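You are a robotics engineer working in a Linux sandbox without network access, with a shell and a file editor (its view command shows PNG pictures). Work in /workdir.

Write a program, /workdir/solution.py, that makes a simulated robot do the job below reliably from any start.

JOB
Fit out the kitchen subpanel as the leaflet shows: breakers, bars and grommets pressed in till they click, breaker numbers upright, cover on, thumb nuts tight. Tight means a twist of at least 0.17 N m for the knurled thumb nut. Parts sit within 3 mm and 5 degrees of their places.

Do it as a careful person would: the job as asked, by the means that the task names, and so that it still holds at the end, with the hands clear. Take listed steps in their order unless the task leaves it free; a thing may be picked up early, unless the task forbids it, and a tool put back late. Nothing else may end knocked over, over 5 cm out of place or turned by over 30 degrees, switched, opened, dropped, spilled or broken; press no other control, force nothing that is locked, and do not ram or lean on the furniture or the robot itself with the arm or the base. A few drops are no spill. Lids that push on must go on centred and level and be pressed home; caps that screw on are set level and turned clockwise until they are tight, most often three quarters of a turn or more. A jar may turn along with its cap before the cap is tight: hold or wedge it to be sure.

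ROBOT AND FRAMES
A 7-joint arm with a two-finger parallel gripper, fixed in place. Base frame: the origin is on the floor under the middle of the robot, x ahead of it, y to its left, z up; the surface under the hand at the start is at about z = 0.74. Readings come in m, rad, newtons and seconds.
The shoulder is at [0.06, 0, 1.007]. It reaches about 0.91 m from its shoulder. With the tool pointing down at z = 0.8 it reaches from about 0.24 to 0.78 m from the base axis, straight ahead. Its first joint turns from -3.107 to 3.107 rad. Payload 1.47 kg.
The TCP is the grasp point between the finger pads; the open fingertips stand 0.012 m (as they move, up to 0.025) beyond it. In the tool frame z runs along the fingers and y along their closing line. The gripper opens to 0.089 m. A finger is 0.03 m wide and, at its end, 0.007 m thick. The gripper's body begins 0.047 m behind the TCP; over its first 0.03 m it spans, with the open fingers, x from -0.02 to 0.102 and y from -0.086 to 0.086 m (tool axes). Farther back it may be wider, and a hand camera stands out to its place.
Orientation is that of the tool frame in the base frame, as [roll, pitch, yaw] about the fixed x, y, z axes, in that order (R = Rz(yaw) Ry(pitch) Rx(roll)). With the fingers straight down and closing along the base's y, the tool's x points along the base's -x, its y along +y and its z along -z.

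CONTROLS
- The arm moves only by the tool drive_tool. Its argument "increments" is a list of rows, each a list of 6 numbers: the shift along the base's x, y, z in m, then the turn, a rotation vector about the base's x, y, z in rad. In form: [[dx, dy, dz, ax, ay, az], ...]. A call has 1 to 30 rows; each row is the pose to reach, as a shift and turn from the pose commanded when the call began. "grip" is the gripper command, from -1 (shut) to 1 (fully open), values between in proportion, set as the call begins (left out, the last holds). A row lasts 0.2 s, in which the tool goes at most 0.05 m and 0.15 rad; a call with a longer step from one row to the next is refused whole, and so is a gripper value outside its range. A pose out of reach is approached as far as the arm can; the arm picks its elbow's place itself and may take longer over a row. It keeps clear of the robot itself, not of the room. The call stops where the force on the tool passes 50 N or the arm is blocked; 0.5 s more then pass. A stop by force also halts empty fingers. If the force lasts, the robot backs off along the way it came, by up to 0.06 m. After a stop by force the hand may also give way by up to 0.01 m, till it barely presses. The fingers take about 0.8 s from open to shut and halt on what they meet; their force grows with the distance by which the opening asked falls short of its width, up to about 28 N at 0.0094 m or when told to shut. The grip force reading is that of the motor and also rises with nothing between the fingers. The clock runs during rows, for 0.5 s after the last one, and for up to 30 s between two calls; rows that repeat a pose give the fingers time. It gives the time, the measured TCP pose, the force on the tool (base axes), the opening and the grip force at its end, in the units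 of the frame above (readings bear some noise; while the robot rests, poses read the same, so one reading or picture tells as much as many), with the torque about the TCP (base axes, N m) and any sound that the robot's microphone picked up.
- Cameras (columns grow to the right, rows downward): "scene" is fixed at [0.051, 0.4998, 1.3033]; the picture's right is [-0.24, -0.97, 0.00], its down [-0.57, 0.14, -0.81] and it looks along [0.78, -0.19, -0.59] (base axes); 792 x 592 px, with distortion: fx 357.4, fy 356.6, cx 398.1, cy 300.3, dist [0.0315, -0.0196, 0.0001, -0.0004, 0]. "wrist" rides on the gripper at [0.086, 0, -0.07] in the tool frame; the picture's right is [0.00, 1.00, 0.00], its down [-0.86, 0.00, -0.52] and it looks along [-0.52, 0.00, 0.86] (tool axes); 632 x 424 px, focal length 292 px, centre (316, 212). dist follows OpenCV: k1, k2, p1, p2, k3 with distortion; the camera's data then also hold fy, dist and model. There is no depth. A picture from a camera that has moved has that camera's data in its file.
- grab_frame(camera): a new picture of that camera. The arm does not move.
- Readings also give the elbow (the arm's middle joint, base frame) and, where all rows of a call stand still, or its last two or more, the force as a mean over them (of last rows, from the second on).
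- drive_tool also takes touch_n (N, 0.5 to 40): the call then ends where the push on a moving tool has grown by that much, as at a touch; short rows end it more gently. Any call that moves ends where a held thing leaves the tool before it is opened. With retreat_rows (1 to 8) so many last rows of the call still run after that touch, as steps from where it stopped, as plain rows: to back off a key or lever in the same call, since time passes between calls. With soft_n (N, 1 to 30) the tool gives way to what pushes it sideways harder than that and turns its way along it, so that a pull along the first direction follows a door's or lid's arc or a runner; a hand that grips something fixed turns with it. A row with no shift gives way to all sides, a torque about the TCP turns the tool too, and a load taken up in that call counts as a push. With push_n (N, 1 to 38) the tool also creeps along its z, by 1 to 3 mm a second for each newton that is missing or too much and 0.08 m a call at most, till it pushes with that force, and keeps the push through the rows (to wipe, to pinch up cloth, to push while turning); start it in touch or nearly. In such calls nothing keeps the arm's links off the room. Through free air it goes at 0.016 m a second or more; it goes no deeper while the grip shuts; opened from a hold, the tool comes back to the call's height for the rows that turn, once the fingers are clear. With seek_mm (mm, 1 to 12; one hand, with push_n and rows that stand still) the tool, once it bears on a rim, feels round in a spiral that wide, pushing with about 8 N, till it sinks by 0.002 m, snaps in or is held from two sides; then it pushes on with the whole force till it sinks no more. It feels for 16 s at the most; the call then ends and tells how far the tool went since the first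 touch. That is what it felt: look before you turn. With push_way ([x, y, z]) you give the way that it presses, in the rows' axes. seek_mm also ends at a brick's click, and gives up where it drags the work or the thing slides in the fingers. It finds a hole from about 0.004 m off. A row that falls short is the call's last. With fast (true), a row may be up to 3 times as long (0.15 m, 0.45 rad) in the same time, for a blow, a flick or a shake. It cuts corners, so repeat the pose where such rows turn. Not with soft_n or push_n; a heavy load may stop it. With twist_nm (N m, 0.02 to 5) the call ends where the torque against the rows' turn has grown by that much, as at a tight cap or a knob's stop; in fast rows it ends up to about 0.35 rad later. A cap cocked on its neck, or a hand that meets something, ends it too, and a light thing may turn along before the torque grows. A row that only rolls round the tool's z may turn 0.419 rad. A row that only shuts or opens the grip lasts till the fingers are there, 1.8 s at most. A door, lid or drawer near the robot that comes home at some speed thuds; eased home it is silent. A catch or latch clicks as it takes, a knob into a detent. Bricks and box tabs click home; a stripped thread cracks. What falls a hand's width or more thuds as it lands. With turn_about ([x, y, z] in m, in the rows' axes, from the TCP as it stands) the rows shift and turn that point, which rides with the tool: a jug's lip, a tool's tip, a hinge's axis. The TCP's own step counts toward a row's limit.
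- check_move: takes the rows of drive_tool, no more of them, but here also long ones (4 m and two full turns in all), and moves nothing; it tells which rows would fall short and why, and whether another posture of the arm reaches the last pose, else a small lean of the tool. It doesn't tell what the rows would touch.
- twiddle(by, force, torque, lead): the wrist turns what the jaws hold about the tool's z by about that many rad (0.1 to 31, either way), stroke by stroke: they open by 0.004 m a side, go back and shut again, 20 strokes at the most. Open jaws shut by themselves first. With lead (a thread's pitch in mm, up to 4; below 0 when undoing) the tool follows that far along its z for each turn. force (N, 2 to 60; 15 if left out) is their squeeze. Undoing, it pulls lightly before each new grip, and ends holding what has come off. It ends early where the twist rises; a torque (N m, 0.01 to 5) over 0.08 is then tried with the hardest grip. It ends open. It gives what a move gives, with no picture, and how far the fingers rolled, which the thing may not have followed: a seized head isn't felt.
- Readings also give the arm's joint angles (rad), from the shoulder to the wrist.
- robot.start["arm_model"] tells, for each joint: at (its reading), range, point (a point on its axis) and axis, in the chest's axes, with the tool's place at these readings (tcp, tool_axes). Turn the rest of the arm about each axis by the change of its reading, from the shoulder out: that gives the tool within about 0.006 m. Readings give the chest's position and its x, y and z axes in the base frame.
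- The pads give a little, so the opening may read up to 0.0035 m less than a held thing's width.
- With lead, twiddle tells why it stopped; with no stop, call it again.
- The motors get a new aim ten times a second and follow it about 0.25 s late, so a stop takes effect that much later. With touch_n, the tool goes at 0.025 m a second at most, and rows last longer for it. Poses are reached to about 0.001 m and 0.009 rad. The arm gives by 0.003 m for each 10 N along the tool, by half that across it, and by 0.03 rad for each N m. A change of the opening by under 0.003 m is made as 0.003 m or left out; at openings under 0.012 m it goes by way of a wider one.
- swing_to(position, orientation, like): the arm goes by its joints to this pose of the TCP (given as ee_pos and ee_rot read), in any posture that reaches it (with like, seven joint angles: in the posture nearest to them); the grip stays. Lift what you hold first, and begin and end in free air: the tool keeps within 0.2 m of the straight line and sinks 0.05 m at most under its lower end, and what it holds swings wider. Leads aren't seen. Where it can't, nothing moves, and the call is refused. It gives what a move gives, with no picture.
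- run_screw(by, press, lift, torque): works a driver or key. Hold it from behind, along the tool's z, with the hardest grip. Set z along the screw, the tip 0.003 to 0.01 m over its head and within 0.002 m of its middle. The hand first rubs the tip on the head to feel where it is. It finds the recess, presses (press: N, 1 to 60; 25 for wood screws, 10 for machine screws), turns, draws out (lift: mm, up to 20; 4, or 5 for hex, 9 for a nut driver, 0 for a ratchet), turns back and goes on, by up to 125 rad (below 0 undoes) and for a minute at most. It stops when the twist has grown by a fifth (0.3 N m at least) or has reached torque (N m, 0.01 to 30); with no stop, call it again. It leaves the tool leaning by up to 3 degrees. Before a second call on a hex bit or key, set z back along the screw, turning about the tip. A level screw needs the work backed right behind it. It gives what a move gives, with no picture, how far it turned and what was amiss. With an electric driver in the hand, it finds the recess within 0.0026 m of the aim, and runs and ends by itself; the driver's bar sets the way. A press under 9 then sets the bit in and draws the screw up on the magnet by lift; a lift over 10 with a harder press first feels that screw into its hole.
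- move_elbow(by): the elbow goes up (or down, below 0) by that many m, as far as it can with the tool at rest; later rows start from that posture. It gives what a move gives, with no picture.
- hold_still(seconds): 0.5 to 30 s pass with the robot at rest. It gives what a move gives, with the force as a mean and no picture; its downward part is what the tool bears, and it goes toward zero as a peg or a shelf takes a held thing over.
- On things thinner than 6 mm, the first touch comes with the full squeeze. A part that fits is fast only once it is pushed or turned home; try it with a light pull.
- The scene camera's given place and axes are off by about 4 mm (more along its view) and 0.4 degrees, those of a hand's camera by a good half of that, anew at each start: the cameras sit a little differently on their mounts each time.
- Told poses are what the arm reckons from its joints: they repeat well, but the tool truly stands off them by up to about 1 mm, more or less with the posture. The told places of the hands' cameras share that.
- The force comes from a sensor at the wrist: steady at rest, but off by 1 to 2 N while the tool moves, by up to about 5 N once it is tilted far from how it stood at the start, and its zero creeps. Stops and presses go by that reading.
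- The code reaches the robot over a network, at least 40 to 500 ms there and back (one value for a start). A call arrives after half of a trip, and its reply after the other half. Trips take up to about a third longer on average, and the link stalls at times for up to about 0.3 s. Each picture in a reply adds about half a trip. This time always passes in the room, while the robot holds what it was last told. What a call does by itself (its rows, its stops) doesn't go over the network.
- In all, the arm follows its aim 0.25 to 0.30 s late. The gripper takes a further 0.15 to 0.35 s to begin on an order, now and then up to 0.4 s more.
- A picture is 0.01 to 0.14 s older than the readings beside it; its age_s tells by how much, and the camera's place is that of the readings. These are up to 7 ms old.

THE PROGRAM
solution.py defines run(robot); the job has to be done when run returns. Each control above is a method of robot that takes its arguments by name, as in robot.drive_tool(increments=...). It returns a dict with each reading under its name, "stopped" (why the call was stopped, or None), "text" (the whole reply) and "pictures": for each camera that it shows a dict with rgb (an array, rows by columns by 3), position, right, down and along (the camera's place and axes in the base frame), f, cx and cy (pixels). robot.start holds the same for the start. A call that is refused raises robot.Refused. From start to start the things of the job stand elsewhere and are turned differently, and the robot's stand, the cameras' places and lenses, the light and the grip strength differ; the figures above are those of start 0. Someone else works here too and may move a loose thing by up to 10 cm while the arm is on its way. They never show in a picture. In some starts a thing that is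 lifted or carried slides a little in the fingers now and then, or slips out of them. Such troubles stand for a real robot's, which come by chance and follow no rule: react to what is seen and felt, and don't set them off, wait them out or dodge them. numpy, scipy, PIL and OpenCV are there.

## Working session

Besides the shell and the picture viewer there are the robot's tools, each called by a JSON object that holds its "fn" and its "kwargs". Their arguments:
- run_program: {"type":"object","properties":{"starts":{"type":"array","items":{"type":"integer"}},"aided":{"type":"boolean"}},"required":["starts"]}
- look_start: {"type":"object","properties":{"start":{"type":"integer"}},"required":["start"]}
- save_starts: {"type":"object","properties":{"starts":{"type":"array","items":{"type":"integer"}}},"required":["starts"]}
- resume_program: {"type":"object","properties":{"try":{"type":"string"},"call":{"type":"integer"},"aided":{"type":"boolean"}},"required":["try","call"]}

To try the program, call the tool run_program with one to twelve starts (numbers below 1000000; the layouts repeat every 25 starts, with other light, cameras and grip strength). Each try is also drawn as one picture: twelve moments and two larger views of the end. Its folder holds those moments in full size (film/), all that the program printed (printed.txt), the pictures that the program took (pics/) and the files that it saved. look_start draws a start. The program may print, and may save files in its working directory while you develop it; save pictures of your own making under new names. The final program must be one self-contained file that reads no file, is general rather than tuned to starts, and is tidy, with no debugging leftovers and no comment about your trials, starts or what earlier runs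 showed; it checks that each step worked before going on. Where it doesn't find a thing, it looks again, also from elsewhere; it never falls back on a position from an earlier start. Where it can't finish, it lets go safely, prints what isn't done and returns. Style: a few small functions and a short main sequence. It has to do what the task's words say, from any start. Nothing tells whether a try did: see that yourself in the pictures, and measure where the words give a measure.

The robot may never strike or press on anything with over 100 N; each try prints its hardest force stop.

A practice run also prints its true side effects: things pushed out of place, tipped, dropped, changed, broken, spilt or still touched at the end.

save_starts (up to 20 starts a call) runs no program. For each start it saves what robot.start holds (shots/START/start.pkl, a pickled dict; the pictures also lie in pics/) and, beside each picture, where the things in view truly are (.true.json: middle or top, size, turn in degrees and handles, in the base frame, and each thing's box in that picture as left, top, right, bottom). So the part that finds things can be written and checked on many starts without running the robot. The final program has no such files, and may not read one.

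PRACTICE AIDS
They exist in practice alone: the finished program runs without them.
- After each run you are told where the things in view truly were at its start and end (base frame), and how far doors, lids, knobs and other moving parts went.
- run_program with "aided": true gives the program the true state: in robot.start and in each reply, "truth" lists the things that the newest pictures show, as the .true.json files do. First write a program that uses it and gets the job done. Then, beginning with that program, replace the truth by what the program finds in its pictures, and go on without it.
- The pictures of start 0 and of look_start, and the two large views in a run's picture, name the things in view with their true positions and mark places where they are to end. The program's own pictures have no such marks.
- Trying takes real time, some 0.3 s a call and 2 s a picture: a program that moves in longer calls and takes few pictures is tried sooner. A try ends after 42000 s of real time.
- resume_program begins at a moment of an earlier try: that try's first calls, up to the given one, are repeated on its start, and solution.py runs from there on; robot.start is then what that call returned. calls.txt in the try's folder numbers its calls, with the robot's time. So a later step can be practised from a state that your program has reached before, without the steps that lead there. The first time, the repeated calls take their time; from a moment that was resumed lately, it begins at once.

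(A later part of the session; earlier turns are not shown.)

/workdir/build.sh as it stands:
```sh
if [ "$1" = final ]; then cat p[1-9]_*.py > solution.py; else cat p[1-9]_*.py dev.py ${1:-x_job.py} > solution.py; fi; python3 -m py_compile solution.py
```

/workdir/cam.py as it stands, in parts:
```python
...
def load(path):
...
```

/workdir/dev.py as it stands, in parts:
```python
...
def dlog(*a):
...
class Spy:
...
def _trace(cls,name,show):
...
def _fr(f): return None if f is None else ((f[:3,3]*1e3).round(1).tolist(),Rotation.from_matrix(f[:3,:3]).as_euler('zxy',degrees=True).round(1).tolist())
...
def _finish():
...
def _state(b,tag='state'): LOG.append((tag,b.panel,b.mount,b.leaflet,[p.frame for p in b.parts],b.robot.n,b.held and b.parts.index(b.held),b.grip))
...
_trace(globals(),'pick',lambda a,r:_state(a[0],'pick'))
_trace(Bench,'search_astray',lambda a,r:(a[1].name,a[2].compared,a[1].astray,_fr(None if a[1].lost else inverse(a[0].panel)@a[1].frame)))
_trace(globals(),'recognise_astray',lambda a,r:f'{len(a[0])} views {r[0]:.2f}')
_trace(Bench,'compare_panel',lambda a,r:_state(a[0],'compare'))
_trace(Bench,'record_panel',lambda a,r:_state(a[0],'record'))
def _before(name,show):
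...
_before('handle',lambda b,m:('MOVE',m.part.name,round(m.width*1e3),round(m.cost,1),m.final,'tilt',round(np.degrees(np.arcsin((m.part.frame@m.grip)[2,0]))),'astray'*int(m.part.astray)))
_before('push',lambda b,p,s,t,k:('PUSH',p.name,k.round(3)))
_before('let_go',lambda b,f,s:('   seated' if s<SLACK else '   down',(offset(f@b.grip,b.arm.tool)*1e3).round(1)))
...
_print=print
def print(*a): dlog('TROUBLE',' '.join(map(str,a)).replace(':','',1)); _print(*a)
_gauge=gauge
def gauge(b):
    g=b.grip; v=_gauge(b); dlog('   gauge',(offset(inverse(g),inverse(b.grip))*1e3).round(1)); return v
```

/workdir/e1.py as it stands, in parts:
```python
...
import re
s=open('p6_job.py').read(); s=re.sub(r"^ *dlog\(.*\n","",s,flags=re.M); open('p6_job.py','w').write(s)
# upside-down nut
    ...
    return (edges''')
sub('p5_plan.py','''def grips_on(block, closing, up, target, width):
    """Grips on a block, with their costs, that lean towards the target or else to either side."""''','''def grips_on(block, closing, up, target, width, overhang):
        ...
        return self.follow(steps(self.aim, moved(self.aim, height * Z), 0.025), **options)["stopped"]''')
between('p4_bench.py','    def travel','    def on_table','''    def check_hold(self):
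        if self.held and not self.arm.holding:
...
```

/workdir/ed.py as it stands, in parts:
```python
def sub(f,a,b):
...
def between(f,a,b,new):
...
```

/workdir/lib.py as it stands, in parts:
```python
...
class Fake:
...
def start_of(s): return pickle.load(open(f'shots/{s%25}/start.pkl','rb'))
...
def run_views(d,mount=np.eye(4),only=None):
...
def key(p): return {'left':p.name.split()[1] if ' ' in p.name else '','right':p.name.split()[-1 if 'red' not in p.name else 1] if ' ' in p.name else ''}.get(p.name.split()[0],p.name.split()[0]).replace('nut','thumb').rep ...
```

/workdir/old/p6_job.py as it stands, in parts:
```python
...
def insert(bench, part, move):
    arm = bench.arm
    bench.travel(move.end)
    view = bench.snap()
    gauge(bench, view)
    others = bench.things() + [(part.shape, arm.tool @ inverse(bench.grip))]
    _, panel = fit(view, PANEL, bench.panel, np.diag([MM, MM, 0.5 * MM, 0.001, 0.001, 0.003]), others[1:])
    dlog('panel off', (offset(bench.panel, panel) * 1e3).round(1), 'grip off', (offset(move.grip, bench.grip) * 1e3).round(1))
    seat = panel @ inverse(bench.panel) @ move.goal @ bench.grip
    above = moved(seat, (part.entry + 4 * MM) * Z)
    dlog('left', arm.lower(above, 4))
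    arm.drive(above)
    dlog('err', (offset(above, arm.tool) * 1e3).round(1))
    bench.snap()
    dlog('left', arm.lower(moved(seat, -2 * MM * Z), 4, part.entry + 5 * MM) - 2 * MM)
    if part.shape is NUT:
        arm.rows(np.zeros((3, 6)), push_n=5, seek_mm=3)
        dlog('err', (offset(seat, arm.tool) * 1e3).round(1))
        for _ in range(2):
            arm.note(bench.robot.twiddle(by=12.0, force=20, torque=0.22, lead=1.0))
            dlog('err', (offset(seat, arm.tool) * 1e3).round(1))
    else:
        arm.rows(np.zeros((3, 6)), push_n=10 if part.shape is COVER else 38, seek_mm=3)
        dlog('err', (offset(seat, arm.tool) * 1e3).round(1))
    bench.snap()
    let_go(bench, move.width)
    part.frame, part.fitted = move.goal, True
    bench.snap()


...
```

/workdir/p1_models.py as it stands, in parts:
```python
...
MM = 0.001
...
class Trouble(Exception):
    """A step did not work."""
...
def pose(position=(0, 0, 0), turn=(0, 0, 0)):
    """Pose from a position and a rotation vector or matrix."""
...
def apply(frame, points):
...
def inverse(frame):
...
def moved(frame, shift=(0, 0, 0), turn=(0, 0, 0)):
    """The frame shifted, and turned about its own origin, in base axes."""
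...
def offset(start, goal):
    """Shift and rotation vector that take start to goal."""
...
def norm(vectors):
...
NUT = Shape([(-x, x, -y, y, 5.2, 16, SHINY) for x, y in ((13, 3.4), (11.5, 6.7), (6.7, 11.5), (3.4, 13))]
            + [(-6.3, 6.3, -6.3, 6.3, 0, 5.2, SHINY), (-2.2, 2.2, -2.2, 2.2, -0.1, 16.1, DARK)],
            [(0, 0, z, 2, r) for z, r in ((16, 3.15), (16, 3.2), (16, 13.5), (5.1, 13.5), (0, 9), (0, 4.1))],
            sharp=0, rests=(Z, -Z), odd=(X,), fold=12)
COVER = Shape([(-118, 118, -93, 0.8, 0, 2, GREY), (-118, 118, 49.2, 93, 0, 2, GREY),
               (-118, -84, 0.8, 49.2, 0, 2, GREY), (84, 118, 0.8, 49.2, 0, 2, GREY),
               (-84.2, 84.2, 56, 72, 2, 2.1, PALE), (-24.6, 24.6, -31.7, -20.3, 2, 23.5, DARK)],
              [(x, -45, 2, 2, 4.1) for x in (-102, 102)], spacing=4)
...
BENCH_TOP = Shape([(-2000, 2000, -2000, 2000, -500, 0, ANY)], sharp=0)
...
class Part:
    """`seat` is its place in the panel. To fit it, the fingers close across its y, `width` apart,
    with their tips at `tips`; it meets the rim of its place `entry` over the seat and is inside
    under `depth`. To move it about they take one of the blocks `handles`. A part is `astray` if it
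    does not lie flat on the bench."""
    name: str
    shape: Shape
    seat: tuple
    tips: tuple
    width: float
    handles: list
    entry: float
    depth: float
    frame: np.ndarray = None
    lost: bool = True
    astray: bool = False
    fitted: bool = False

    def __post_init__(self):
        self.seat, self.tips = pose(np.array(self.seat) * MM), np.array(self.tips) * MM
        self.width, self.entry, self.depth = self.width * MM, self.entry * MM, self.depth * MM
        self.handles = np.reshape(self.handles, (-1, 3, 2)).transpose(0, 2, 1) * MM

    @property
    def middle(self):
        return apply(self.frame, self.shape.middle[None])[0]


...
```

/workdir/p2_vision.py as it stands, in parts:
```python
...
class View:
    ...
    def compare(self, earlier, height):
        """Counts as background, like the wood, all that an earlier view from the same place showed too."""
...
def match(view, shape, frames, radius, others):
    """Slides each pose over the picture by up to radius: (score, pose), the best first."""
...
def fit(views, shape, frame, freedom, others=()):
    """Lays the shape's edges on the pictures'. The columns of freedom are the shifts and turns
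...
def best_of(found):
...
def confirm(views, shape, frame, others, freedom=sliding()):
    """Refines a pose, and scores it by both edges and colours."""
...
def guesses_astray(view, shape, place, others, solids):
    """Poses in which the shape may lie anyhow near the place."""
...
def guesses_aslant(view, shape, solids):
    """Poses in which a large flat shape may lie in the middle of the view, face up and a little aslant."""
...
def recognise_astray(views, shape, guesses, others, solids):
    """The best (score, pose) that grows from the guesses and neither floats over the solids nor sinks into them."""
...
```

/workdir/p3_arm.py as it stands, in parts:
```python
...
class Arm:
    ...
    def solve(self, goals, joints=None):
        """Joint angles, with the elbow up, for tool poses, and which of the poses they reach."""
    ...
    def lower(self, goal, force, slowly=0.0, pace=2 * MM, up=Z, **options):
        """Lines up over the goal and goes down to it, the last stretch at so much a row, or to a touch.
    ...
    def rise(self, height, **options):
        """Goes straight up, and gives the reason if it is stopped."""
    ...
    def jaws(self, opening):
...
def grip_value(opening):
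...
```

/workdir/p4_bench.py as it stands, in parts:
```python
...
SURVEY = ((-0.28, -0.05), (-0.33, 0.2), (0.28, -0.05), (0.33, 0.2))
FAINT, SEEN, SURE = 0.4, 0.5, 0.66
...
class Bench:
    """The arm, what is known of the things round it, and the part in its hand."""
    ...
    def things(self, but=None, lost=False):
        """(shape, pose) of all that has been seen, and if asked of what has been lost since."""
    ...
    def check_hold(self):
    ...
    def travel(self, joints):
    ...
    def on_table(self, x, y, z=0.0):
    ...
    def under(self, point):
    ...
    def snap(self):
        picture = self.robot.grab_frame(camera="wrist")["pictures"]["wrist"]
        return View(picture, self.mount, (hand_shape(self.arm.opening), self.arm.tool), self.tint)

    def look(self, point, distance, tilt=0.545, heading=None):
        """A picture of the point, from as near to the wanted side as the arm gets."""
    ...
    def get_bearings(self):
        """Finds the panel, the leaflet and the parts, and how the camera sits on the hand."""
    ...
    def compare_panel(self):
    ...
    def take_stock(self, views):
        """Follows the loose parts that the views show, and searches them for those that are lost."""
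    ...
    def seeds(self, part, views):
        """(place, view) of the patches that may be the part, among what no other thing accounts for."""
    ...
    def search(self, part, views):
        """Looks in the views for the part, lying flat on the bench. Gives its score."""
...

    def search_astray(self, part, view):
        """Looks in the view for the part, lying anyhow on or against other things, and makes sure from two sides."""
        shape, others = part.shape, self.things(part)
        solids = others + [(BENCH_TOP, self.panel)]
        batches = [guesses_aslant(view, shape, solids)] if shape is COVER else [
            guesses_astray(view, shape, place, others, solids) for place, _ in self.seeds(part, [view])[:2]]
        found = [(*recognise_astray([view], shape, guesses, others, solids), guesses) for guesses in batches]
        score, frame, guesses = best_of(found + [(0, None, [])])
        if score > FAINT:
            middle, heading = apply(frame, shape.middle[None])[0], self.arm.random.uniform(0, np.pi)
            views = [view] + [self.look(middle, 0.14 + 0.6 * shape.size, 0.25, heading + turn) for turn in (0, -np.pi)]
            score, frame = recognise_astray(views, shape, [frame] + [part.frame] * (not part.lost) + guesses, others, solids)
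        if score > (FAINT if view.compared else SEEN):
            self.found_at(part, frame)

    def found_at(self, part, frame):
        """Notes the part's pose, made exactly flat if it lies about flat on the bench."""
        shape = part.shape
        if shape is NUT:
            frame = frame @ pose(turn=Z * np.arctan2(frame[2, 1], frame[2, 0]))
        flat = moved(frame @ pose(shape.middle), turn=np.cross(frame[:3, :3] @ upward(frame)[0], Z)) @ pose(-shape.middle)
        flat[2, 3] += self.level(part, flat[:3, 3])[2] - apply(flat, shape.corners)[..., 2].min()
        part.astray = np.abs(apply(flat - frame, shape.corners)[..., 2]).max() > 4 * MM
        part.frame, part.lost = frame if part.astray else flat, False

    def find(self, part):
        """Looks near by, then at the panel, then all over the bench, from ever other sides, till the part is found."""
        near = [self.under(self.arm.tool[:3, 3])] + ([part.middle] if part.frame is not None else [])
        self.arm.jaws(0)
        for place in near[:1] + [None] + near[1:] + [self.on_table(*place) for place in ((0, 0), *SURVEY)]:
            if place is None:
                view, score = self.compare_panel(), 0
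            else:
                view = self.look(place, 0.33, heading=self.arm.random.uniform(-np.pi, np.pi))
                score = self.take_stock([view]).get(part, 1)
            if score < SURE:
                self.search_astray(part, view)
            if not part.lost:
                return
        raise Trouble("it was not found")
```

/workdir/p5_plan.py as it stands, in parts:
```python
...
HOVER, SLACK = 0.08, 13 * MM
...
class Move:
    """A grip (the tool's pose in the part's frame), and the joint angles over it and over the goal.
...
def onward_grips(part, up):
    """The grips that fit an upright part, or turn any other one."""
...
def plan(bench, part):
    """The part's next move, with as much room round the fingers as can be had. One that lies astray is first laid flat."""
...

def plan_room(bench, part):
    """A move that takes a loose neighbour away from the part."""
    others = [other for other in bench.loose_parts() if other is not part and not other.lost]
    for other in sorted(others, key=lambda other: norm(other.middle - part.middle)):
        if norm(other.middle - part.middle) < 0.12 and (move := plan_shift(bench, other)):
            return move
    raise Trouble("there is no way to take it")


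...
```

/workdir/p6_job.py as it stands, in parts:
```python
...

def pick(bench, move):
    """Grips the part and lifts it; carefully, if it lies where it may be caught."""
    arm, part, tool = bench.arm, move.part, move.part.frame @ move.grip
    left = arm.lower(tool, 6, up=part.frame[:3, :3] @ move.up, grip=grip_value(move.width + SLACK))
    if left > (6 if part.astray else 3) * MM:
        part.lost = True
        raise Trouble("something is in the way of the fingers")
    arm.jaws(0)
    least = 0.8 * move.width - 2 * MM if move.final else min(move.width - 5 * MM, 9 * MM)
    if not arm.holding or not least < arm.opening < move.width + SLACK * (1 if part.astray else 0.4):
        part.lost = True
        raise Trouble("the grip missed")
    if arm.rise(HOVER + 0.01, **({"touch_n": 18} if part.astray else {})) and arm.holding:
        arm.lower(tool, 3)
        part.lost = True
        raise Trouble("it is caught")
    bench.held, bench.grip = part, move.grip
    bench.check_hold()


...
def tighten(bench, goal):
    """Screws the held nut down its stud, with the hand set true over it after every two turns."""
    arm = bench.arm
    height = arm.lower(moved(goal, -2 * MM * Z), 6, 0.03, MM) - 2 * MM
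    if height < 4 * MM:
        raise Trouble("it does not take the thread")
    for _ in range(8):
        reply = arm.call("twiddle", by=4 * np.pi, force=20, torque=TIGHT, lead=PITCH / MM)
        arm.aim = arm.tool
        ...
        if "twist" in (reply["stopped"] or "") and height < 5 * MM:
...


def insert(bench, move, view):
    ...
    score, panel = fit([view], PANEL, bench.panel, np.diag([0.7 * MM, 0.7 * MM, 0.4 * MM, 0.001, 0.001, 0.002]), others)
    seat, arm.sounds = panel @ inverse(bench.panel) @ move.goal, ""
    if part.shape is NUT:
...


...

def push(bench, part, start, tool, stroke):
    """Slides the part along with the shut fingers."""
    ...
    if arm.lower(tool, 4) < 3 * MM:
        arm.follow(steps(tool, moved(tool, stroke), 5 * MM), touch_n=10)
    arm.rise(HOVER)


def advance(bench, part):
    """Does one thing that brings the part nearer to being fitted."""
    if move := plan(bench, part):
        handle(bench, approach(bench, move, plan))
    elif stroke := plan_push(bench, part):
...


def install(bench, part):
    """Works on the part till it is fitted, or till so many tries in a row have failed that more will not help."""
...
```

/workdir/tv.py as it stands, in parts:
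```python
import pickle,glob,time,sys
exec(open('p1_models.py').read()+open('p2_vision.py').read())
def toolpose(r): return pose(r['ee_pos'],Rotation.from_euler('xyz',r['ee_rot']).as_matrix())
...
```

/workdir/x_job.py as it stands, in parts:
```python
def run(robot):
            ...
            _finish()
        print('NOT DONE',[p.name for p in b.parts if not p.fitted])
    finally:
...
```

```bash
cd /workdir && export OMP_NUM_THREADS=1 OPENBLAS_NUM_THREADS=1 && mkdir -p old/c10 && cp p[1-9]_*.py old/c10/ && python3 - <<'E'
from ed import *
sub('p1_models.py','''A part is `astray` if it
    does not lie flat on the bench."""''','''A part is `astray` if it
    does not lie flat on the bench, and `lodged` if it has fallen into its own place."""''')
sub('p1_models.py','''    astray: bool = False
''','''    astray: bool = False
    lodged: bool = False
''')
between('p4_bench.py','    def search_astray','    def found_at','''    def look_round(self, shape, frame):
        """Close views of the shape at the frame, from two opposite sides."""
        middle, heading = apply(frame, shape.middle[None])[0], self.arm.random.uniform(0, np.pi)
        return [self.look(middle, 0.14 + 0.6 * shape.size, 0.25, heading + turn) for turn in (0, -np.pi)]

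    def search_astray(self, part, view):
        """The best (score, pose) of the part lying anyhow on or against other things in the view."""
        shape, others = part.shape, self.things(part)
        solids = others + [(BENCH_TOP, self.panel)]
        batches = [guesses_aslant(view, shape, solids)] if shape is COVER else [
            guesses_astray(view, shape, place, others, solids) for place, _ in self.seeds(part, [view])[:2]]
        found = [(*recognise_astray([view], shape, guesses, others, solids), guesses) for guesses in batches]
        score, frame, guesses = best_of(found + [(0, None, [])])
        if score > FAINT:
            guesses = [frame] + [part.frame] * (not part.lost) + guesses
            score, frame = recognise_astray([view] + self.look_round(shape, frame), shape, guesses, others, solids)
        return score, frame

    def search_seat(self, part, view):
        """Notes if the compared view, and two more, show the part in its own place. A nut rests where the thread begins."""
        shape, others = part.shape, self.things(part)
        seat = self.panel @ part.seat @ pose((7 if shape is NUT else 1) * MM * Z)
        if match(view, shape, [seat], 0, others)[0][0] > -1:
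            freedom = np.diag([0.7 * MM, 0.7 * MM, 1.5 * MM, 0.01, 0.01, 0.01])
            score, frame = confirm([view] + self.look_round(shape, seat), shape, seat, others, freedom)
            if score > FAINT:
                part.frame, part.lost, part.lodged = frame, False, True

''')
between('p4_bench.py','    def find(self, part)',None,'''    def find(self, part):
        """Looks in the part's own place (unless that has just failed), near by, at the panel, and then all over
        the bench from ever other sides. A faint likeness is only gone by if there is no better one."""
        near = [self.under(self.arm.tool[:3, 3])] + ([part.middle] if part.frame is not None else [])
        self.arm.jaws(0)
        compared, likeness = self.compare_panel(), (0, None)
        if part.lodged:
            part.lodged, part.lost = False, True
        elif part.lost and part.shape is not COVER:
            self.search_seat(part, compared)
            if part.lodged:
                return
        for place in near[:1] + [None] + near[1:] + [self.on_table(*place) for place in ((0, 0), *SURVEY)]:
            view = compared if place is None else self.look(place, 0.33, heading=self.arm.random.uniform(-np.pi, np.pi))
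            if view.compared or self.take_stock([view]).get(part, 1) < SURE:
                score, frame = self.search_astray(part, view)
                likeness = best_of([likeness, (score, frame)])
                if score > (FAINT if view.compared else SEEN):
                    self.found_at(part, frame)
            if not part.lost:
                return
        if likeness[0] < FAINT:
            raise Trouble("it was not found")
        self.found_at(part, likeness[1])
''')
sub('p5_plan.py','''def plan_room(''','''def plan_in_place(bench, part):
    """A move that takes hold of a lodged part, to fit it where it is."""
    width, grips, _ = onward_grips(part, Z)[0]
    joints, good = bench.arm.solve(pose(HOVER * Z) @ part.frame @ grips)
    k = np.argmin(np.abs(joints[:, 6]) + 99 * ~good)
    return Move(part, Z, grips[k], width, 0, joints[k], bench.panel @ part.seat, joints[k], final=True)


def plan_room(''')
between('p6_job.py','def pick(','def gauge(','''def grasp(bench, move):
    """Goes down and shuts the fingers on the part."""
    arm, part = bench.arm, move.part
    left = arm.lower(part.frame @ move.grip, 6, up=part.frame[:3, :3] @ move.up, grip=grip_value(move.width + SLACK))
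    if left > (6 if part.astray else 3) * MM:
        part.lost = True
        raise Trouble("something is in the way of the fingers")
    arm.jaws(0)
    least = 0.8 * move.width - 2 * MM if move.final else min(move.width - 5 * MM, 9 * MM)
    if not arm.holding or not least < arm.opening < move.width + SLACK * (1 if part.astray else 0.4):
        part.lost = True
        raise Trouble("the grip missed")


def pick(bench, move):
    """Grips the part and lifts it; carefully, if it lies where it may be caught."""
    arm, part = bench.arm, move.part
    grasp(bench, move)
    if arm.rise(HOVER + 0.01, **({"touch_n": 18} if part.astray else {})) and arm.holding:
        arm.lower(part.frame @ move.grip, 3)
        part.lost = True
        raise Trouble("it is caught")
    bench.held, bench.grip, arm.sounds = part, move.grip, ""
    bench.check_hold()


''')
sub('p6_job.py','''    if height < 4 * MM:
        raise Trouble("it does not take the thread")
''','')
sub('p6_job.py','''    seat, arm.sounds = panel @ inverse(bench.panel) @ move.goal, ""''','''    seat = panel @ inverse(bench.panel) @ move.goal''')
sub('p6_job.py','''def push(''','''def fit_in_place(bench, move):
    """Grips a lodged part and fits it without lifting it, as it may already have caught."""
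    arm = bench.arm
    bench.travel(move.start)
    view = bench.snap()
    try:
        grasp(bench, move)
        bench.held, bench.grip = move.part, move.grip
        insert(bench, move, view)
    except Trouble:
        bench.held = None
        arm.jaws(move.width + SLACK)
        arm.rise(HOVER)
        raise


def push(''')
sub('p6_job.py','''moved(tool, stroke), 5 * MM)''','''moved(tool, stroke), 8 * MM)''')
sub('p6_job.py','''    if move := plan(bench, part):
        handle''','''    if part.lodged:
        fit_in_place(bench, plan_in_place(bench, part))
    elif move := plan(bench, part):
        handle''')
sub('dev.py','''_trace(Bench,'search_astray',lambda a,r:(a[1].name,a[2].compared,a[1].astray,_fr(None if a[1].lost else inverse(a[0].panel)@a[1].frame)))''','''_trace(Bench,'search_astray',lambda a,r:r[0]>.3 and (a[2].compared,round(r[0],2),_fr(inverse(a[0].panel)@r[1])))
_trace(Bench,'search_seat',lambda a,r:(_state(a[0],'seat'),a[1].lodged,a[1].lodged and _fr(inverse(a[0].panel@a[1].seat)@a[1].frame))[1:])
_trace(Bench,'found_at',lambda a,r:(a[1].astray,))''')
sub('dev.py','''_trace(globals(),'recognise_astray',lambda a,r:f'{len(a[0])} views {r[0]:.2f}')
''','')
sub('dev.py','''_before('push',''','''_before('fit_in_place',lambda b,m:('MOVE in place',m.part.name))
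_before('push',''')
E
cat > x_seat.py <<'E'
def run(robot):
    b=Bench(Spy(robot)); rng=np.random.default_rng(int(abs(robot.start['pictures']['wrist']['rgb'].astype(int).sum()))%100000)
    todo={int(rng.integers(5)),int(rng.integers(5)),5+int(rng.integers(2)),7,8,10,11}; real=enter; calls={}
    def staged(bench,seat):
        part=bench.held; i=bench.parts.index(part)
        if i in todo:
            todo.discard(i); arm=bench.arm; h=rng.uniform(part.entry+3*MM,.055)
            arm.lower(moved(seat@bench.grip,h*Z),3); arm.jaws(arm.opening+7*MM)
            dlog('DROP',part.name,round(h*1e3),repr(arm.sounds)); _print('DROP',part.name,round(h*1e3)); bench.check_hold()
        return real(bench,seat)
    globals()['enter']=staged; rf=Bench.find
    def find(s,p):
        calls[p]=calls.get(p,0)+1
        if calls[p]>4: raise Trouble('enough')
        rf(s,p)
    Bench.find=find
    try:
        b.get_bearings(); _state(b)
        for p in b.parts:
            try: install(b,p)
            except Trouble as t: print(t)
            _finish()
            if b.held or (p.shape is COVER and not p.fitted): break
        print('NOT DONE',[p.name for p in b.parts if not p.fitted])
    finally:
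        _finish()
E
sed -i 's/^def print(\*a): .*/def print(*a):\n    dlog("TROUBLE"," ".join(map(str,a)).replace(":","",1))\n    if "enough" not in str(a[0]): _print(*a)/' dev.py; sh build.sh x_seat.py; sed -n '/def back_off/,/^def handle/p' p6_job.py
```

```text
def back_off(bench, move):
    """Draws the hand clear after a failed move, and puts back what it still holds."""
    arm = bench.arm
    if not bench.held and arm.opening > 5 * MM and move.part.lost:
        arm.jaws(arm.opening + SLACK)
    arm.rise(HOVER)
    if bench.held:
        bench.check_hold()
        bench.travel(move.start)
        set_down(bench, move.part.frame)


def handle(bench, move):
```

{"fn": "run_program", "kwargs": {"starts": [172,173,174,181,175,179], "aided": true}}

```text
start 172: the program ran to its end; ended at 1999 s after 671 calls; force stops 0; side effects: none; picture: runs/021_start172/film.png
truly, at the start (base frame, m): steel panel cover middle [0.494, 0.139, 0.764], turned 133.0 degrees; grey double breaker middle [0.216, 0.504, 0.771], turned 176.0 degrees; red breaker middle [0.178, 0.687, 0.752], turned -101.0 degrees; blue breaker middle [0.293, 0.594, 0.752], turned -136.0 degrees; red breaker middle [0.112, 0.581, 0.752], turned 140.0 degrees; yellow breaker middle [0.082, 0.455, 0.771], turned -78.0 degrees; white neutral bar middle [0.566, 0.278, 0.747], turned -27.0 degrees; green ground bar middle [0.631, 0.171, 0.755], turned -45.0 degrees; cable grommet middle [0.721, 0.339, 0.748], turned 156.0 degrees; cable grommet middle [0.652, 0.222, 0.748], turned 152.0 degrees; knurled thumb nut middle [0.315, 0.746, 0.748], turned -104.0 degrees; knurled thumb nut middle [0.295, 0.678, 0.748], turned -142.0 degrees; chrome bell cover middle [0.636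, -0.071, 0.758], turned -45.0 degrees; chrome bell cover middle [0.7, -0.007, 0.758], turned -45.0 degrees; brass bonnet nut middle [0.689, -0.124, 0.747], turned -45.0 degrees
truly, at the end (base frame, m): steel panel cover middle [0.344, 0.35, 0.814], turned -45.0 degrees; grey double breaker middle [0.321, 0.407, 0.793], turned -45.0 degrees; red breaker middle [0.39, 0.338, 0.793], turned -45.0 degrees; blue breaker middle [0.37, 0.358, 0.793], turned -45.0 degrees; red breaker middle [0.351, 0.378, 0.793], turned -45.0 degrees; yellow breaker middle [0.41, 0.318, 0.793], turned -45.0 degrees; cable grommet middle [0.241, 0.326, 0.788], turned -45.0 degrees; cable grommet middle [0.319, 0.249, 0.788], turned 135.0 degrees; knurled thumb nut middle [0.239, 0.39, 0.813], turned -29.0 degrees; knurled thumb nut middle [0.383, 0.246, 0.813], turned 84.0 degrees; subpanel leaflet middle [0.525, 0.554, 0.873], turned -44.0 degrees
DROP grey breaker 21
grey breaker: it slipped out of the fingers
DROP blue breaker 28
blue breaker: it slipped out of the fingers
DROP green bar 31
green bar: it slipped out of the fingers
DROP left grommet 42
left grommet: it slipped out of the fingers
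left grommet: it did not click
DROP right grommet 30
right grommet: it slipped out of the fingers
DROP left nut 30
left nut: it slipped out of the fingers
DROP right nut 26
right nut: it slipped out of the fingers
NOT DONE []

start 173: the program ran to its end; ended at 1848 s after 691 calls; force stops 0; side effects: none; picture: runs/021_start173/film.png
truly, at the start (base frame, m): steel panel cover middle [0.385, -0.033, 0.764], turned -90.0 degrees; grey double breaker middle [0.617, 0.547, 0.771], turned -36.0 degrees; red breaker middle [0.341, 0.442, 0.771], turned -106.0 degrees; blue breaker middle [0.338, 0.555, 0.752], turned 61.0 degrees; red breaker middle [0.505, 0.57, 0.752], turned 74.0 degrees; yellow breaker middle [0.358, 0.501, 0.771], turned -95.0 degrees; white neutral bar middle [0.579, 0.047, 0.747], turned 169.0 degrees; green ground bar middle [0.651, -0.046, 0.747], turned 95.0 degrees; cable grommet middle [0.552, 0.102, 0.748], turned 18.0 degrees; cable grommet middle [0.722, -0.007, 0.748], turned 106.0 degrees; knurled thumb nut middle [0.597, 0.312, 0.748], turned -107.0 degrees; knurled thumb nut middle [0.576, 0.257, 0.748], turned 172.0 degrees; subpanel leaflet middle [0.75, 0.264, 0.873], turned -86.0 degrees
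truly, at the end (base frame, m): steel panel cover middle [0.441, 0.254, 0.814], turned -90.0 degrees; grey double breaker middle [0.465, 0.311, 0.793], turned -90.0 degrees; red breaker middle [0.465, 0.213, 0.793], turned -90.0 degrees; blue breaker middle [0.465, 0.241, 0.793], turned -90.0 degrees; red breaker middle [0.465, 0.269, 0.793], turned -90.0 degrees; yellow breaker middle [0.465, 0.185, 0.793], turned -90.0 degrees; cable grommet middle [0.352, 0.2, 0.788], turned 90.0 degrees; cable grommet middle [0.352, 0.31, 0.788], turned -90.0 degrees; knurled thumb nut middle [0.395, 0.153, 0.813], turned 106.0 degrees; knurled thumb nut middle [0.395, 0.357, 0.813], turned 58.0 degrees; subpanel leaflet middle [0.75, 0.264, 0.873], turned -86.0 degrees
DROP grey breaker 36
grey breaker: it slipped out of the fingers
left red breaker: it slipped out of the fingers
DROP blue breaker 52
blue breaker: it slipped out of the fingers
DROP green bar 31
green bar: it slipped out of the fingers
left grommet: it slipped out of the fingers
DROP left grommet 42
left grommet: it slipped out of the fingers
left grommet: it did not click
DROP right grommet 39
right grommet: it slipped out of the fingers
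DROP left nut 52
left nut: it slipped out of the fingers
DROP right nut 39
right nut: it slipped out of the fingers
NOT DONE []

start 174: the program ran to its end; ended at 1879 s after 718 calls; force stops 0; side effects: none; picture: runs/021_start174/film.png
truly, at the start (base frame, m): steel panel cover middle [0.435, -0.083, 0.764], turned -90.0 degrees; grey double breaker middle [0.555, 0.473, 0.771], turned -23.0 degrees; red breaker middle [0.694, 0.497, 0.752], turned 24.0 degrees; blue breaker middle [0.353, 0.386, 0.752], turned -137.0 degrees; red breaker middle [0.517, 0.39, 0.771], turned -107.0 degrees; yellow breaker middle [0.341, 0.498, 0.752], turned -44.0 degrees; white neutral bar middle [0.604, -0.198, 0.747], turned 110.0 degrees; green ground bar middle [0.648, -0.086, 0.747], turned 4.0 degrees; cable grommet middle [0.562, -0.016, 0.748], turned -15.0 degrees; cable grommet middle [0.572, -0.071, 0.748], turned 11.0 degrees; knurled thumb nut middle [0.37, 0.123, 0.748], turned 116.0 degrees; knurled thumb nut middle [0.437, 0.392, 0.748], turned 143.0 degrees; chrome bell cover middle [0.4, -0.3, 0.758], turned -90.0 degrees; chrome bell cover middle [0.49, -0.3, 0.758], turned -90.0 degrees; brass bonnet nut middle [0.4, -0.375, 0.747], turned -90.0 degrees; brass bonnet nut middle [0.48, -0.375, 0.747], turned -90.0 degrees
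truly, at the end (base frame, m): steel panel cover middle [0.49, 0.205, 0.814], turned -90.0 degrees; grey double breaker middle [0.515, 0.261, 0.793], turned -90.0 degrees; red breaker middle [0.515, 0.219, 0.793], turned -90.0 degrees; blue breaker middle [0.515, 0.191, 0.793], turned -90.0 degrees; red breaker middle [0.515, 0.163, 0.793], turned -90.0 degrees; yellow breaker middle [0.515, 0.135, 0.793], turned -90.0 degrees; cable grommet middle [0.402, 0.15, 0.788], turned -90.0 degrees; cable grommet middle [0.402, 0.26, 0.788], turned -90.0 degrees; knurled thumb nut middle [0.445, 0.103, 0.813], turned -105.0 degrees; knurled thumb nut middle [0.445, 0.307, 0.813], turned 71.0 degrees; subpanel leaflet middle [0.756, 0.218, 0.873], turned -87.0 degrees
DROP left red breaker 14
left red breaker: it slipped out of the fingers
DROP blue breaker 29
blue breaker: it slipped out of the fingers
DROP green bar 26
green bar: it slipped out of the fingers
green bar: it was not found
green bar: it was not found
green bar: it was not found
green bar: it was not found
the green bar could not be fitted
DROP left grommet 54
left grommet: it slipped out of the fingers
DROP right grommet 32
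right grommet: it slipped out of the fingers
DROP left nut 48
left nut: it slipped out of the fingers
right nut: it slipped out of the fingers
DROP right nut 32
right nut: it slipped out of the fingers
NOT DONE ['green bar']

start 181: the program ran to its end; ended at 1684 s after 667 calls; force stops 0; side effects: none; picture: runs/021_start181/film.png
truly, at the start (base frame, m): steel panel cover middle [0.437, 0.178, 0.764], turned -45.0 degrees; grey double breaker middle [0.053, 0.501, 0.771], turned -125.0 degrees; red breaker middle [0.195, 0.682, 0.752], turned 69.0 degrees; blue breaker middle [0.077, 0.736, 0.752], turned 0.0 degrees; red breaker middle [-0.005, 0.636, 0.752], turned -19.0 degrees; yellow breaker middle [0.13, 0.578, 0.752], turned -36.0 degrees; white neutral bar middle [0.265, 0.604, 0.747], turned -44.0 degrees; green ground bar middle [0.586, 0.307, 0.755], turned -53.0 degrees; cable grommet middle [0.512, 0.311, 0.748], turned 142.0 degrees; cable grommet middle [0.639, 0.189, 0.748], turned -114.0 degrees; knurled thumb nut middle [0.421, 0.455, 0.748], turned 47.0 degrees; knurled thumb nut middle [0.317, 0.76, 0.748], turned -168.0 degrees
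truly, at the end (base frame, m): steel panel cover middle [0.271, 0.421, 0.814], turned -45.0 degrees; grey double breaker middle [0.25, 0.478, 0.793], turned -45.0 degrees; red breaker middle [0.32, 0.409, 0.793], turned -45.0 degrees; blue breaker middle [0.3, 0.429, 0.793], turned -45.0 degrees; red breaker middle [0.28, 0.448, 0.793], turned -45.0 degrees; yellow breaker middle [0.339, 0.389, 0.793], turned -45.0 degrees; cable grommet middle [0.171, 0.397, 0.788], turned -45.0 degrees; cable grommet middle [0.248, 0.319, 0.788], turned -45.0 degrees; knurled thumb nut middle [0.168, 0.461, 0.813], turned 101.0 degrees; knurled thumb nut middle [0.312, 0.317, 0.813], turned -137.0 degrees; subpanel leaflet middle [0.504, 0.581, 0.873], turned -44.0 degrees
DROP grey breaker 16
grey breaker: it slipped out of the fingers
DROP left red breaker 35
left red breaker: it slipped out of the fingers
DROP green bar 54
green bar: it slipped out of the fingers
green bar: it was not found
DROP left grommet 55
left grommet: it slipped out of the fingers
DROP right grommet 47
right grommet: it slipped out of the fingers
DROP left nut 54
left nut: it slipped out of the fingers
DROP right nut 50
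right nut: it slipped out of the fingers
NOT DONE []

start 175: the program ran to its end; ended at 2372 s after 812 calls; force stops 0; side effects: none; picture: runs/021_start175/film.png
truly, at the start (base frame, m): steel panel cover middle [0.485, -0.133, 0.764], turned -90.0 degrees; grey double breaker middle [0.689, 0.384, 0.771], turned -6.0 degrees; red breaker middle [0.406, 0.348, 0.752], turned -85.0 degrees; blue breaker middle [0.417, 0.452, 0.752], turned -162.0 degrees; red breaker middle [0.587, 0.517, 0.752], turned -135.0 degrees; yellow breaker middle [0.527, 0.354, 0.752], turned -38.0 degrees; white neutral bar middle [0.684, -0.007, 0.747], turned 167.0 degrees; green ground bar middle [0.76, -0.155, 0.747], turned 50.0 degrees; cable grommet middle [0.668, -0.155, 0.748], turned 61.0 degrees; cable grommet middle [0.612, -0.017, 0.748], turned -110.0 degrees; knurled thumb nut middle [0.776, 0.419, 0.748], turned 120.0 degrees; knurled thumb nut middle [0.529, 0.438, 0.748], turned 94.0 degrees; chrome bell cover middle [0.45, -0.35, 0.758], turned -90.0 degrees; chrome bell cover middle [0.54, -0.35, 0.758], turned -90.0 degrees; brass bonnet nut middle [0.45, -0.425, 0.747], turned -90.0 degrees; brass bonnet nut middle [0.53, -0.425, 0.747], turned -90.0 degrees
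truly, at the end (base frame, m): steel panel cover middle [0.539, 0.155, 0.814], turned -90.0 degrees; grey double breaker middle [0.565, 0.211, 0.793], turned -90.0 degrees; red breaker middle [0.565, 0.113, 0.793], turned -90.0 degrees; blue breaker middle [0.565, 0.141, 0.793], turned -90.0 degrees; red breaker middle [0.565, 0.169, 0.793], turned -90.0 degrees; yellow breaker middle [0.565, 0.085, 0.793], turned -90.0 degrees; cable grommet middle [0.452, 0.21, 0.788], turned 90.0 degrees; cable grommet middle [0.452, 0.1, 0.788], turned -90.0 degrees; knurled thumb nut middle [0.495, 0.053, 0.813], turned 111.0 degrees; knurled thumb nut middle [0.495, 0.257, 0.813], turned -148.0 degrees; subpanel leaflet middle [0.85, 0.157, 0.873], turned -94.0 degrees
blue breaker: something is in the way of the fingers
DROP right red breaker 21
right red breaker: it slipped out of the fingers
DROP yellow breaker 41
yellow breaker: it slipped out of the fingers
DROP white bar 48
white bar: it slipped out of the fingers
DROP left grommet 42
left grommet: it slipped out of the fingers
DROP right grommet 38
right grommet: it slipped out of the fingers
right grommet: the grip missed
DROP left nut 47
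left nut: it slipped out of the fingers
DROP right nut 31
right nut: it slipped out of the fingers
NOT DONE []

start 179: the program ran to its end; ended at 1483 s after 585 calls; force stops 0; side effects: none; picture: runs/021_start179/film.png
truly, at the start (base frame, m): steel panel cover middle [0.535, -0.183, 0.764], turned -90.0 degrees; grey double breaker middle [0.603, 0.342, 0.771], turned 172.0 degrees; red breaker middle [0.464, 0.291, 0.752], turned 86.0 degrees; blue breaker middle [0.759, 0.42, 0.752], turned -6.0 degrees; red breaker middle [0.496, 0.43, 0.752], turned -177.0 degrees; yellow breaker middle [0.519, 0.358, 0.771], turned -93.0 degrees; white neutral bar middle [0.734, -0.343, 0.747], turned -66.0 degrees; green ground bar middle [0.739, -0.221, 0.747], turned 142.0 degrees; cable grommet middle [0.695, -0.118, 0.748], turned 100.0 degrees; cable grommet middle [0.661, -0.206, 0.748], turned 44.0 degrees; knurled thumb nut middle [0.737, 0.027, 0.748], turned 56.0 degrees; knurled thumb nut middle [0.678, 0.336, 0.748], turned -124.0 degrees
truly, at the end (base frame, m): steel panel cover middle [0.591, 0.104, 0.814], turned -90.0 degrees; grey double breaker middle [0.615, 0.161, 0.793], turned -90.0 degrees; red breaker middle [0.615, 0.063, 0.793], turned -90.0 degrees; blue breaker middle [0.615, 0.091, 0.793], turned -90.0 degrees; red breaker middle [0.615, 0.119, 0.793], turned -90.0 degrees; yellow breaker middle [0.615, 0.035, 0.793], turned -90.0 degrees; cable grommet middle [0.502, 0.05, 0.788], turned -90.0 degrees; cable grommet middle [0.502, 0.16, 0.788], turned -90.0 degrees; knurled thumb nut middle [0.545, 0.207, 0.813], turned -73.0 degrees; knurled thumb nut middle [0.545, 0.003, 0.813], turned -90.0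 degrees; subpanel leaflet middle [0.877, 0.122, 0.873], turned -89.0 degrees
DROP grey breaker 42
grey breaker: it slipped out of the fingers
DROP right red breaker 49
right red breaker: it slipped out of the fingers
DROP white bar 46
white bar: it slipped out of the fingers
DROP left grommet 34
left grommet: it slipped out of the fingers
DROP right grommet 50
right grommet: it slipped out of the fingers
DROP left nut 44
left nut: it slipped out of the fingers
DROP right nut 52
right nut: it slipped out of the fingers
NOT DONE []
```

```bash
cd /workdir && export OMP_NUM_THREADS=1 OPENBLAS_NUM_THREADS=1 && cat td.py | head -30; cat > t41.py <<'E'
from lib import *
import re
def cases(run):
  for d in sorted(glob.glob('runs/'+run)):
    L=pickle.load(open(d+'/log.pkl','rb')); PIC={l[1]:l for l in L if l[0]=='pic'}; ids=sorted(PIC); rec=None; done=0
    for l in L:
        if l[0]=='record': rec=l; 
        if l[0]=='compare': cmp_=l
        if l[0]=='seat':
            nrec=sum(1 for q in L[:next(i for i,q in enumerate(L) if q is l)] if q[0]=='record')
            yield d,L,PIC,rec,cmp_,l,nrec
def build(d,L,PIC,rec,cmp_,l):
    b=Bench(Fake(start_of(int(d.split('start')[1])))); _,b.panel,b.mount,b.leaflet,fr,n,*_=l
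    for p,f in zip(b.parts,fr): p.frame,p.lost=f,f is None
    txt=open(d+'/log.txt').read(); pre=txt[:re.search(rf'^{n} ',txt,re.M).start()]
    name=re.findall(r'TROUBLE (?:DROP )?([a-z ]+?(?:breaker|bar|grommet|nut))',pre)[-1]; part=[p for p in b.parts if p.name==name][0]
    want=[rec[5],cmp_[5]]+[k for k in sorted(PIC) if cmp_[5]<k<=n]
    V,_=run_views(d,b.mount,only=want); vs=[V[k] for k in want[1:]]; vs[0].compare(V[rec[5]],b.panel[2,3]+30*MM)
    c=apply(b.panel@part.seat,part.shape.middle[None])[0]
    T=[t for k in want[1:] for t in PIC[k][4] or [] if key(part) in t['name']]
    t=min(T,key=lambda t:norm(t['centre']-c),default=None)
    e=None if t is None else ((((t['centre']-c)@b.panel[:3,:3])*1e3).round().astype(int).tolist(),t['tilt'])
    return b,part,vs,e,want
if __name__=='__main__':
  for i,(d,L,PIC,rec,cmp_,l,_) in enumerate(cases(sys.argv[1])):
    if i%2!=int(sys.argv[2]): continue
    b,part,vs,e,want=build(d,L,PIC,rec,cmp_,l); shape=part.shape; others=b.things(part)
    seat=b.panel@part.seat@pose((7 if shape is NUT else 1)*MM*Z); fre=np.diag([.7*MM,.7*MM,1.5*MM,.01,.01,.01])
    ed,f=fit(vs,shape,seat,fre,others); cs=[match(v,shape,[f],0,others)[0][0] for v in vs]
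    print(part.name.split()[-1],d[-3:],want[1],part.name[:7],e,'cmp0 %.2f'%match(vs[0],shape,[seat],0,others)[0][0],'edge %.2f'%ed,np.round(cs,2),'tot %.2f'%((ed+np.mean(cs))/2),(offset(seat,f)[:3]*1e3).round(1),flush=True)
E
(python3 t41.py '021_*' 0 > /tmp/a0 & python3 t41.py '021_*' 1 > /tmp/a1; wait); cat /tmp/a0 /tmp/a1 | sort | cut -d' ' -f2-
```

```text
from lib import *
import lib
def bench_at(run,n):
    d=glob.glob('runs/'+run)[0]; s=int(d.split('start')[1]); L=pickle.load(open(d+'/log.pkl','rb'))
    st=[l for l in L if l[0]!='pic' and l[5]<=n][-1]
    b=Bench(Fake(start_of(s))); b.panel,b.mount,b.leaflet=st[1:4]
    for p,f in zip(b.parts,st[4]):
        p.frame,p.lost=f,f is None
        p.fitted=f is not None and norm(f[:3,3]-(b.panel@p.seat)[:3,3])<.003
    return b,d
if __name__=='__main__':
    b,d=bench_at(sys.argv[1],int(sys.argv[3].split(',')[0])); part=b.parts[int(sys.argv[2])]; part.lost=True
    ids=[int(x) for x in sys.argv[3].split(',')]; V,_=run_views(d,b.mount,ids); o=[]
    _r=recognise
    def rec(view,shape,place,*a,**k):
        r=_r(view,shape,place,*a,**k); print('   seed',(apply(inverse(b.panel),place[None])[0]*1e3).round(),round(r[0],2),None if r[1] is None else ((inverse(b.panel)@r[1])[:3,3]*1e3).round()); return r
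    lib.recognise=rec
    for i in ids:
        print(i); part.lost=True; print(b.take_stock([V[i]]).get(part)); im=bgr(V[i])
        if not part.lost: draw(im,V[i],part.shape,part.frame)
        o+=[im,cv2.cvtColor(np.uint8(127+127*V[i].maps[...,part.shape.key]),cv2.COLOR_GRAY2BGR)]
    sheet(o,2)
172 322 green b ([-1, -1, 1], 0) cmp0 0.07 edge 0.73 [0.   0.29 0.24] tot 0.45 [0.3 0.  0.5]
173 282 green b ([-1, 0, -1], 0) cmp0 -0.02 edge 0.66 [-0.03  0.41  0.29] tot 0.44 [ 0.4 -0.2  1.3]
172 128 blue br ([23, 1, -11], 90) cmp0 -0.13 edge 0.25 [-0.12  0.03 -0.07] tot 0.10 [-0.7  0.5 -3.7]
172 155 blue br ([-254, 4, -41], 90) cmp0 -0.13 edge 0.31 [-0.11 -0.06 -0.18] tot 0.10 [ 1.  -1.3 -1.2]
172 34 grey br ([-1, -1, 0], 0) cmp0 0.76 edge 0.68 [0.75 0.56 0.55] tot 0.65 [-0.5  0.5 -1.9]
173 151 blue br ([-1, 0, -2], 0) cmp0 0.43 edge 0.67 [0.42 0.34 0.55] tot 0.55 [-0.   0.3 -0.2]
173 48 grey br ([-1, 0, -2], 0) cmp0 0.72 edge 0.69 [0.72 0.6  0.63] tot 0.67 [-0.4  0.2 -0.7]
173 79 left re ([-174, -125, -24], 0) cmp0 -0.20 edge 0.29 [-0.21 -0.02 -0.2 ] tot 0.07 [-0.5 -0.7 -1.2]
172 387 left gr ([0, 0, 17], 43) cmp0 0.49 edge 0.39 [0.51 0.32 0.44] tot 0.41 [ 0.2 -0.7  2.5]
172 434 left gr ([-185, 118, -33], 90) cmp0 0.16 edge 0.30 [0.18 0.33 0.06] tot 0.24 [0.7 0.1 1.4]
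172 531 right g ([-1, 0, 1], 0) cmp0 0.49 edge 0.71 [0.49 0.48 0.63] tot 0.62 [-0.2  0.2 -0.7]
173 311 left gr ([207, 201, -43], 90) cmp0 0.18 edge 0.31 [0.19 0.22 0.04] tot 0.23 [ 0.  -0.4  2.5]
173 350 left gr ([-1, 0, 15], 38) cmp0 0.54 edge 0.39 [0.56 0.34 0.43] tot 0.42 [-0.4 -0.5  0.1]
173 392 left gr ([-185, 59, -37], 0) cmp0 0.21 edge 0.29 [0.24 0.04 0.14] tot 0.21 [ 0.8 -0.8  0.4]
173 450 right g ([-1, 1, 15], 44) cmp0 0.42 edge 0.37 [0.42 0.42 0.44] tot 0.40 [ 0.3  0.3 -0.9]
173 481 right g ([-111, 0, -2], 0) cmp0 0.22 edge 0.28 [ 0.19 -0.03  0.33] tot 0.22 [-0.2  0.1  1.6]
172 597 left nu ([-1, -1, 7], 0) cmp0 0.11 edge 0.73 [0.11 0.57 0.56] tot 0.57 [-0.2  0.1 -0.6]
172 649 right n ([-1, -1, 7], 0) cmp0 0.39 edge 0.78 [0.38 0.59 0.57] tot 0.65 [ 0.2  0.1 -0.6]
173 557 left nu None cmp0 0.18 edge 0.17 [0.2  0.45 0.49] tot 0.28 [ 0.8 -1.   0.9]
173 589 left nu ([44, 202, -67], 0) cmp0 0.18 edge 0.16 [0.2  0.5  0.56] tot 0.29 [-0.5 -1.2  0.9]
173 669 right n ([-1, 0, 5], 0) cmp0 0.25 edge 0.61 [0.3  0.58 0.58] tot 0.55 [ 0.6 -0.6 -0.1]Traceback (most recent call last):
  File "/workdir/t41.py", line 27, in <module>
    b,part,vs,e,want=build(d,L,PIC,rec,cmp_,l); shape=part.shape; others=b.things(part)
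                     ~~~~~^^^^^^^^^^^^^^^^^^^^
  File "/workdir/t41.py", line 16, in build
    name=re.findall(r'TROUBLE (?:DROP )?([a-z ]+?(?:breaker|bar|grommet|nut))',pre)[-1]; part=[p for p in b.parts if p.name==name][0]
         ~~~~~~~~~~~~~~~~~~~~~~~~~~~~~~~~~~~~~~~~~~~~~~~~~~~~~~~~~~~~~~~~~~~~~~~~~~^^^^
IndexError: list index out of range
Traceback (most recent call last):
  File "/workdir/t41.py", line 27, in <module>
    b,part,vs,e,want=build(d,L,PIC,rec,cmp_,l); shape=part.shape; others=b.things(part)
                     ~~~~~^^^^^^^^^^^^^^^^^^^^
  File "/workdir/t41.py", line 16, in build
    name=re.findall(r'TROUBLE (?:DROP )?([a-z ]+?(?:breaker|bar|grommet|nut))',pre)[-1]; part=[p for p in b.parts if p.name==name][0]
         ~~~~~~~~~~~~~~~~~~~~~~~~~~~~~~~~~~~~~~~~~~~~~~~~~~~~~~~~~~~~~~~~~~~~~~~~~~^^^^
IndexError: list index out of range
```

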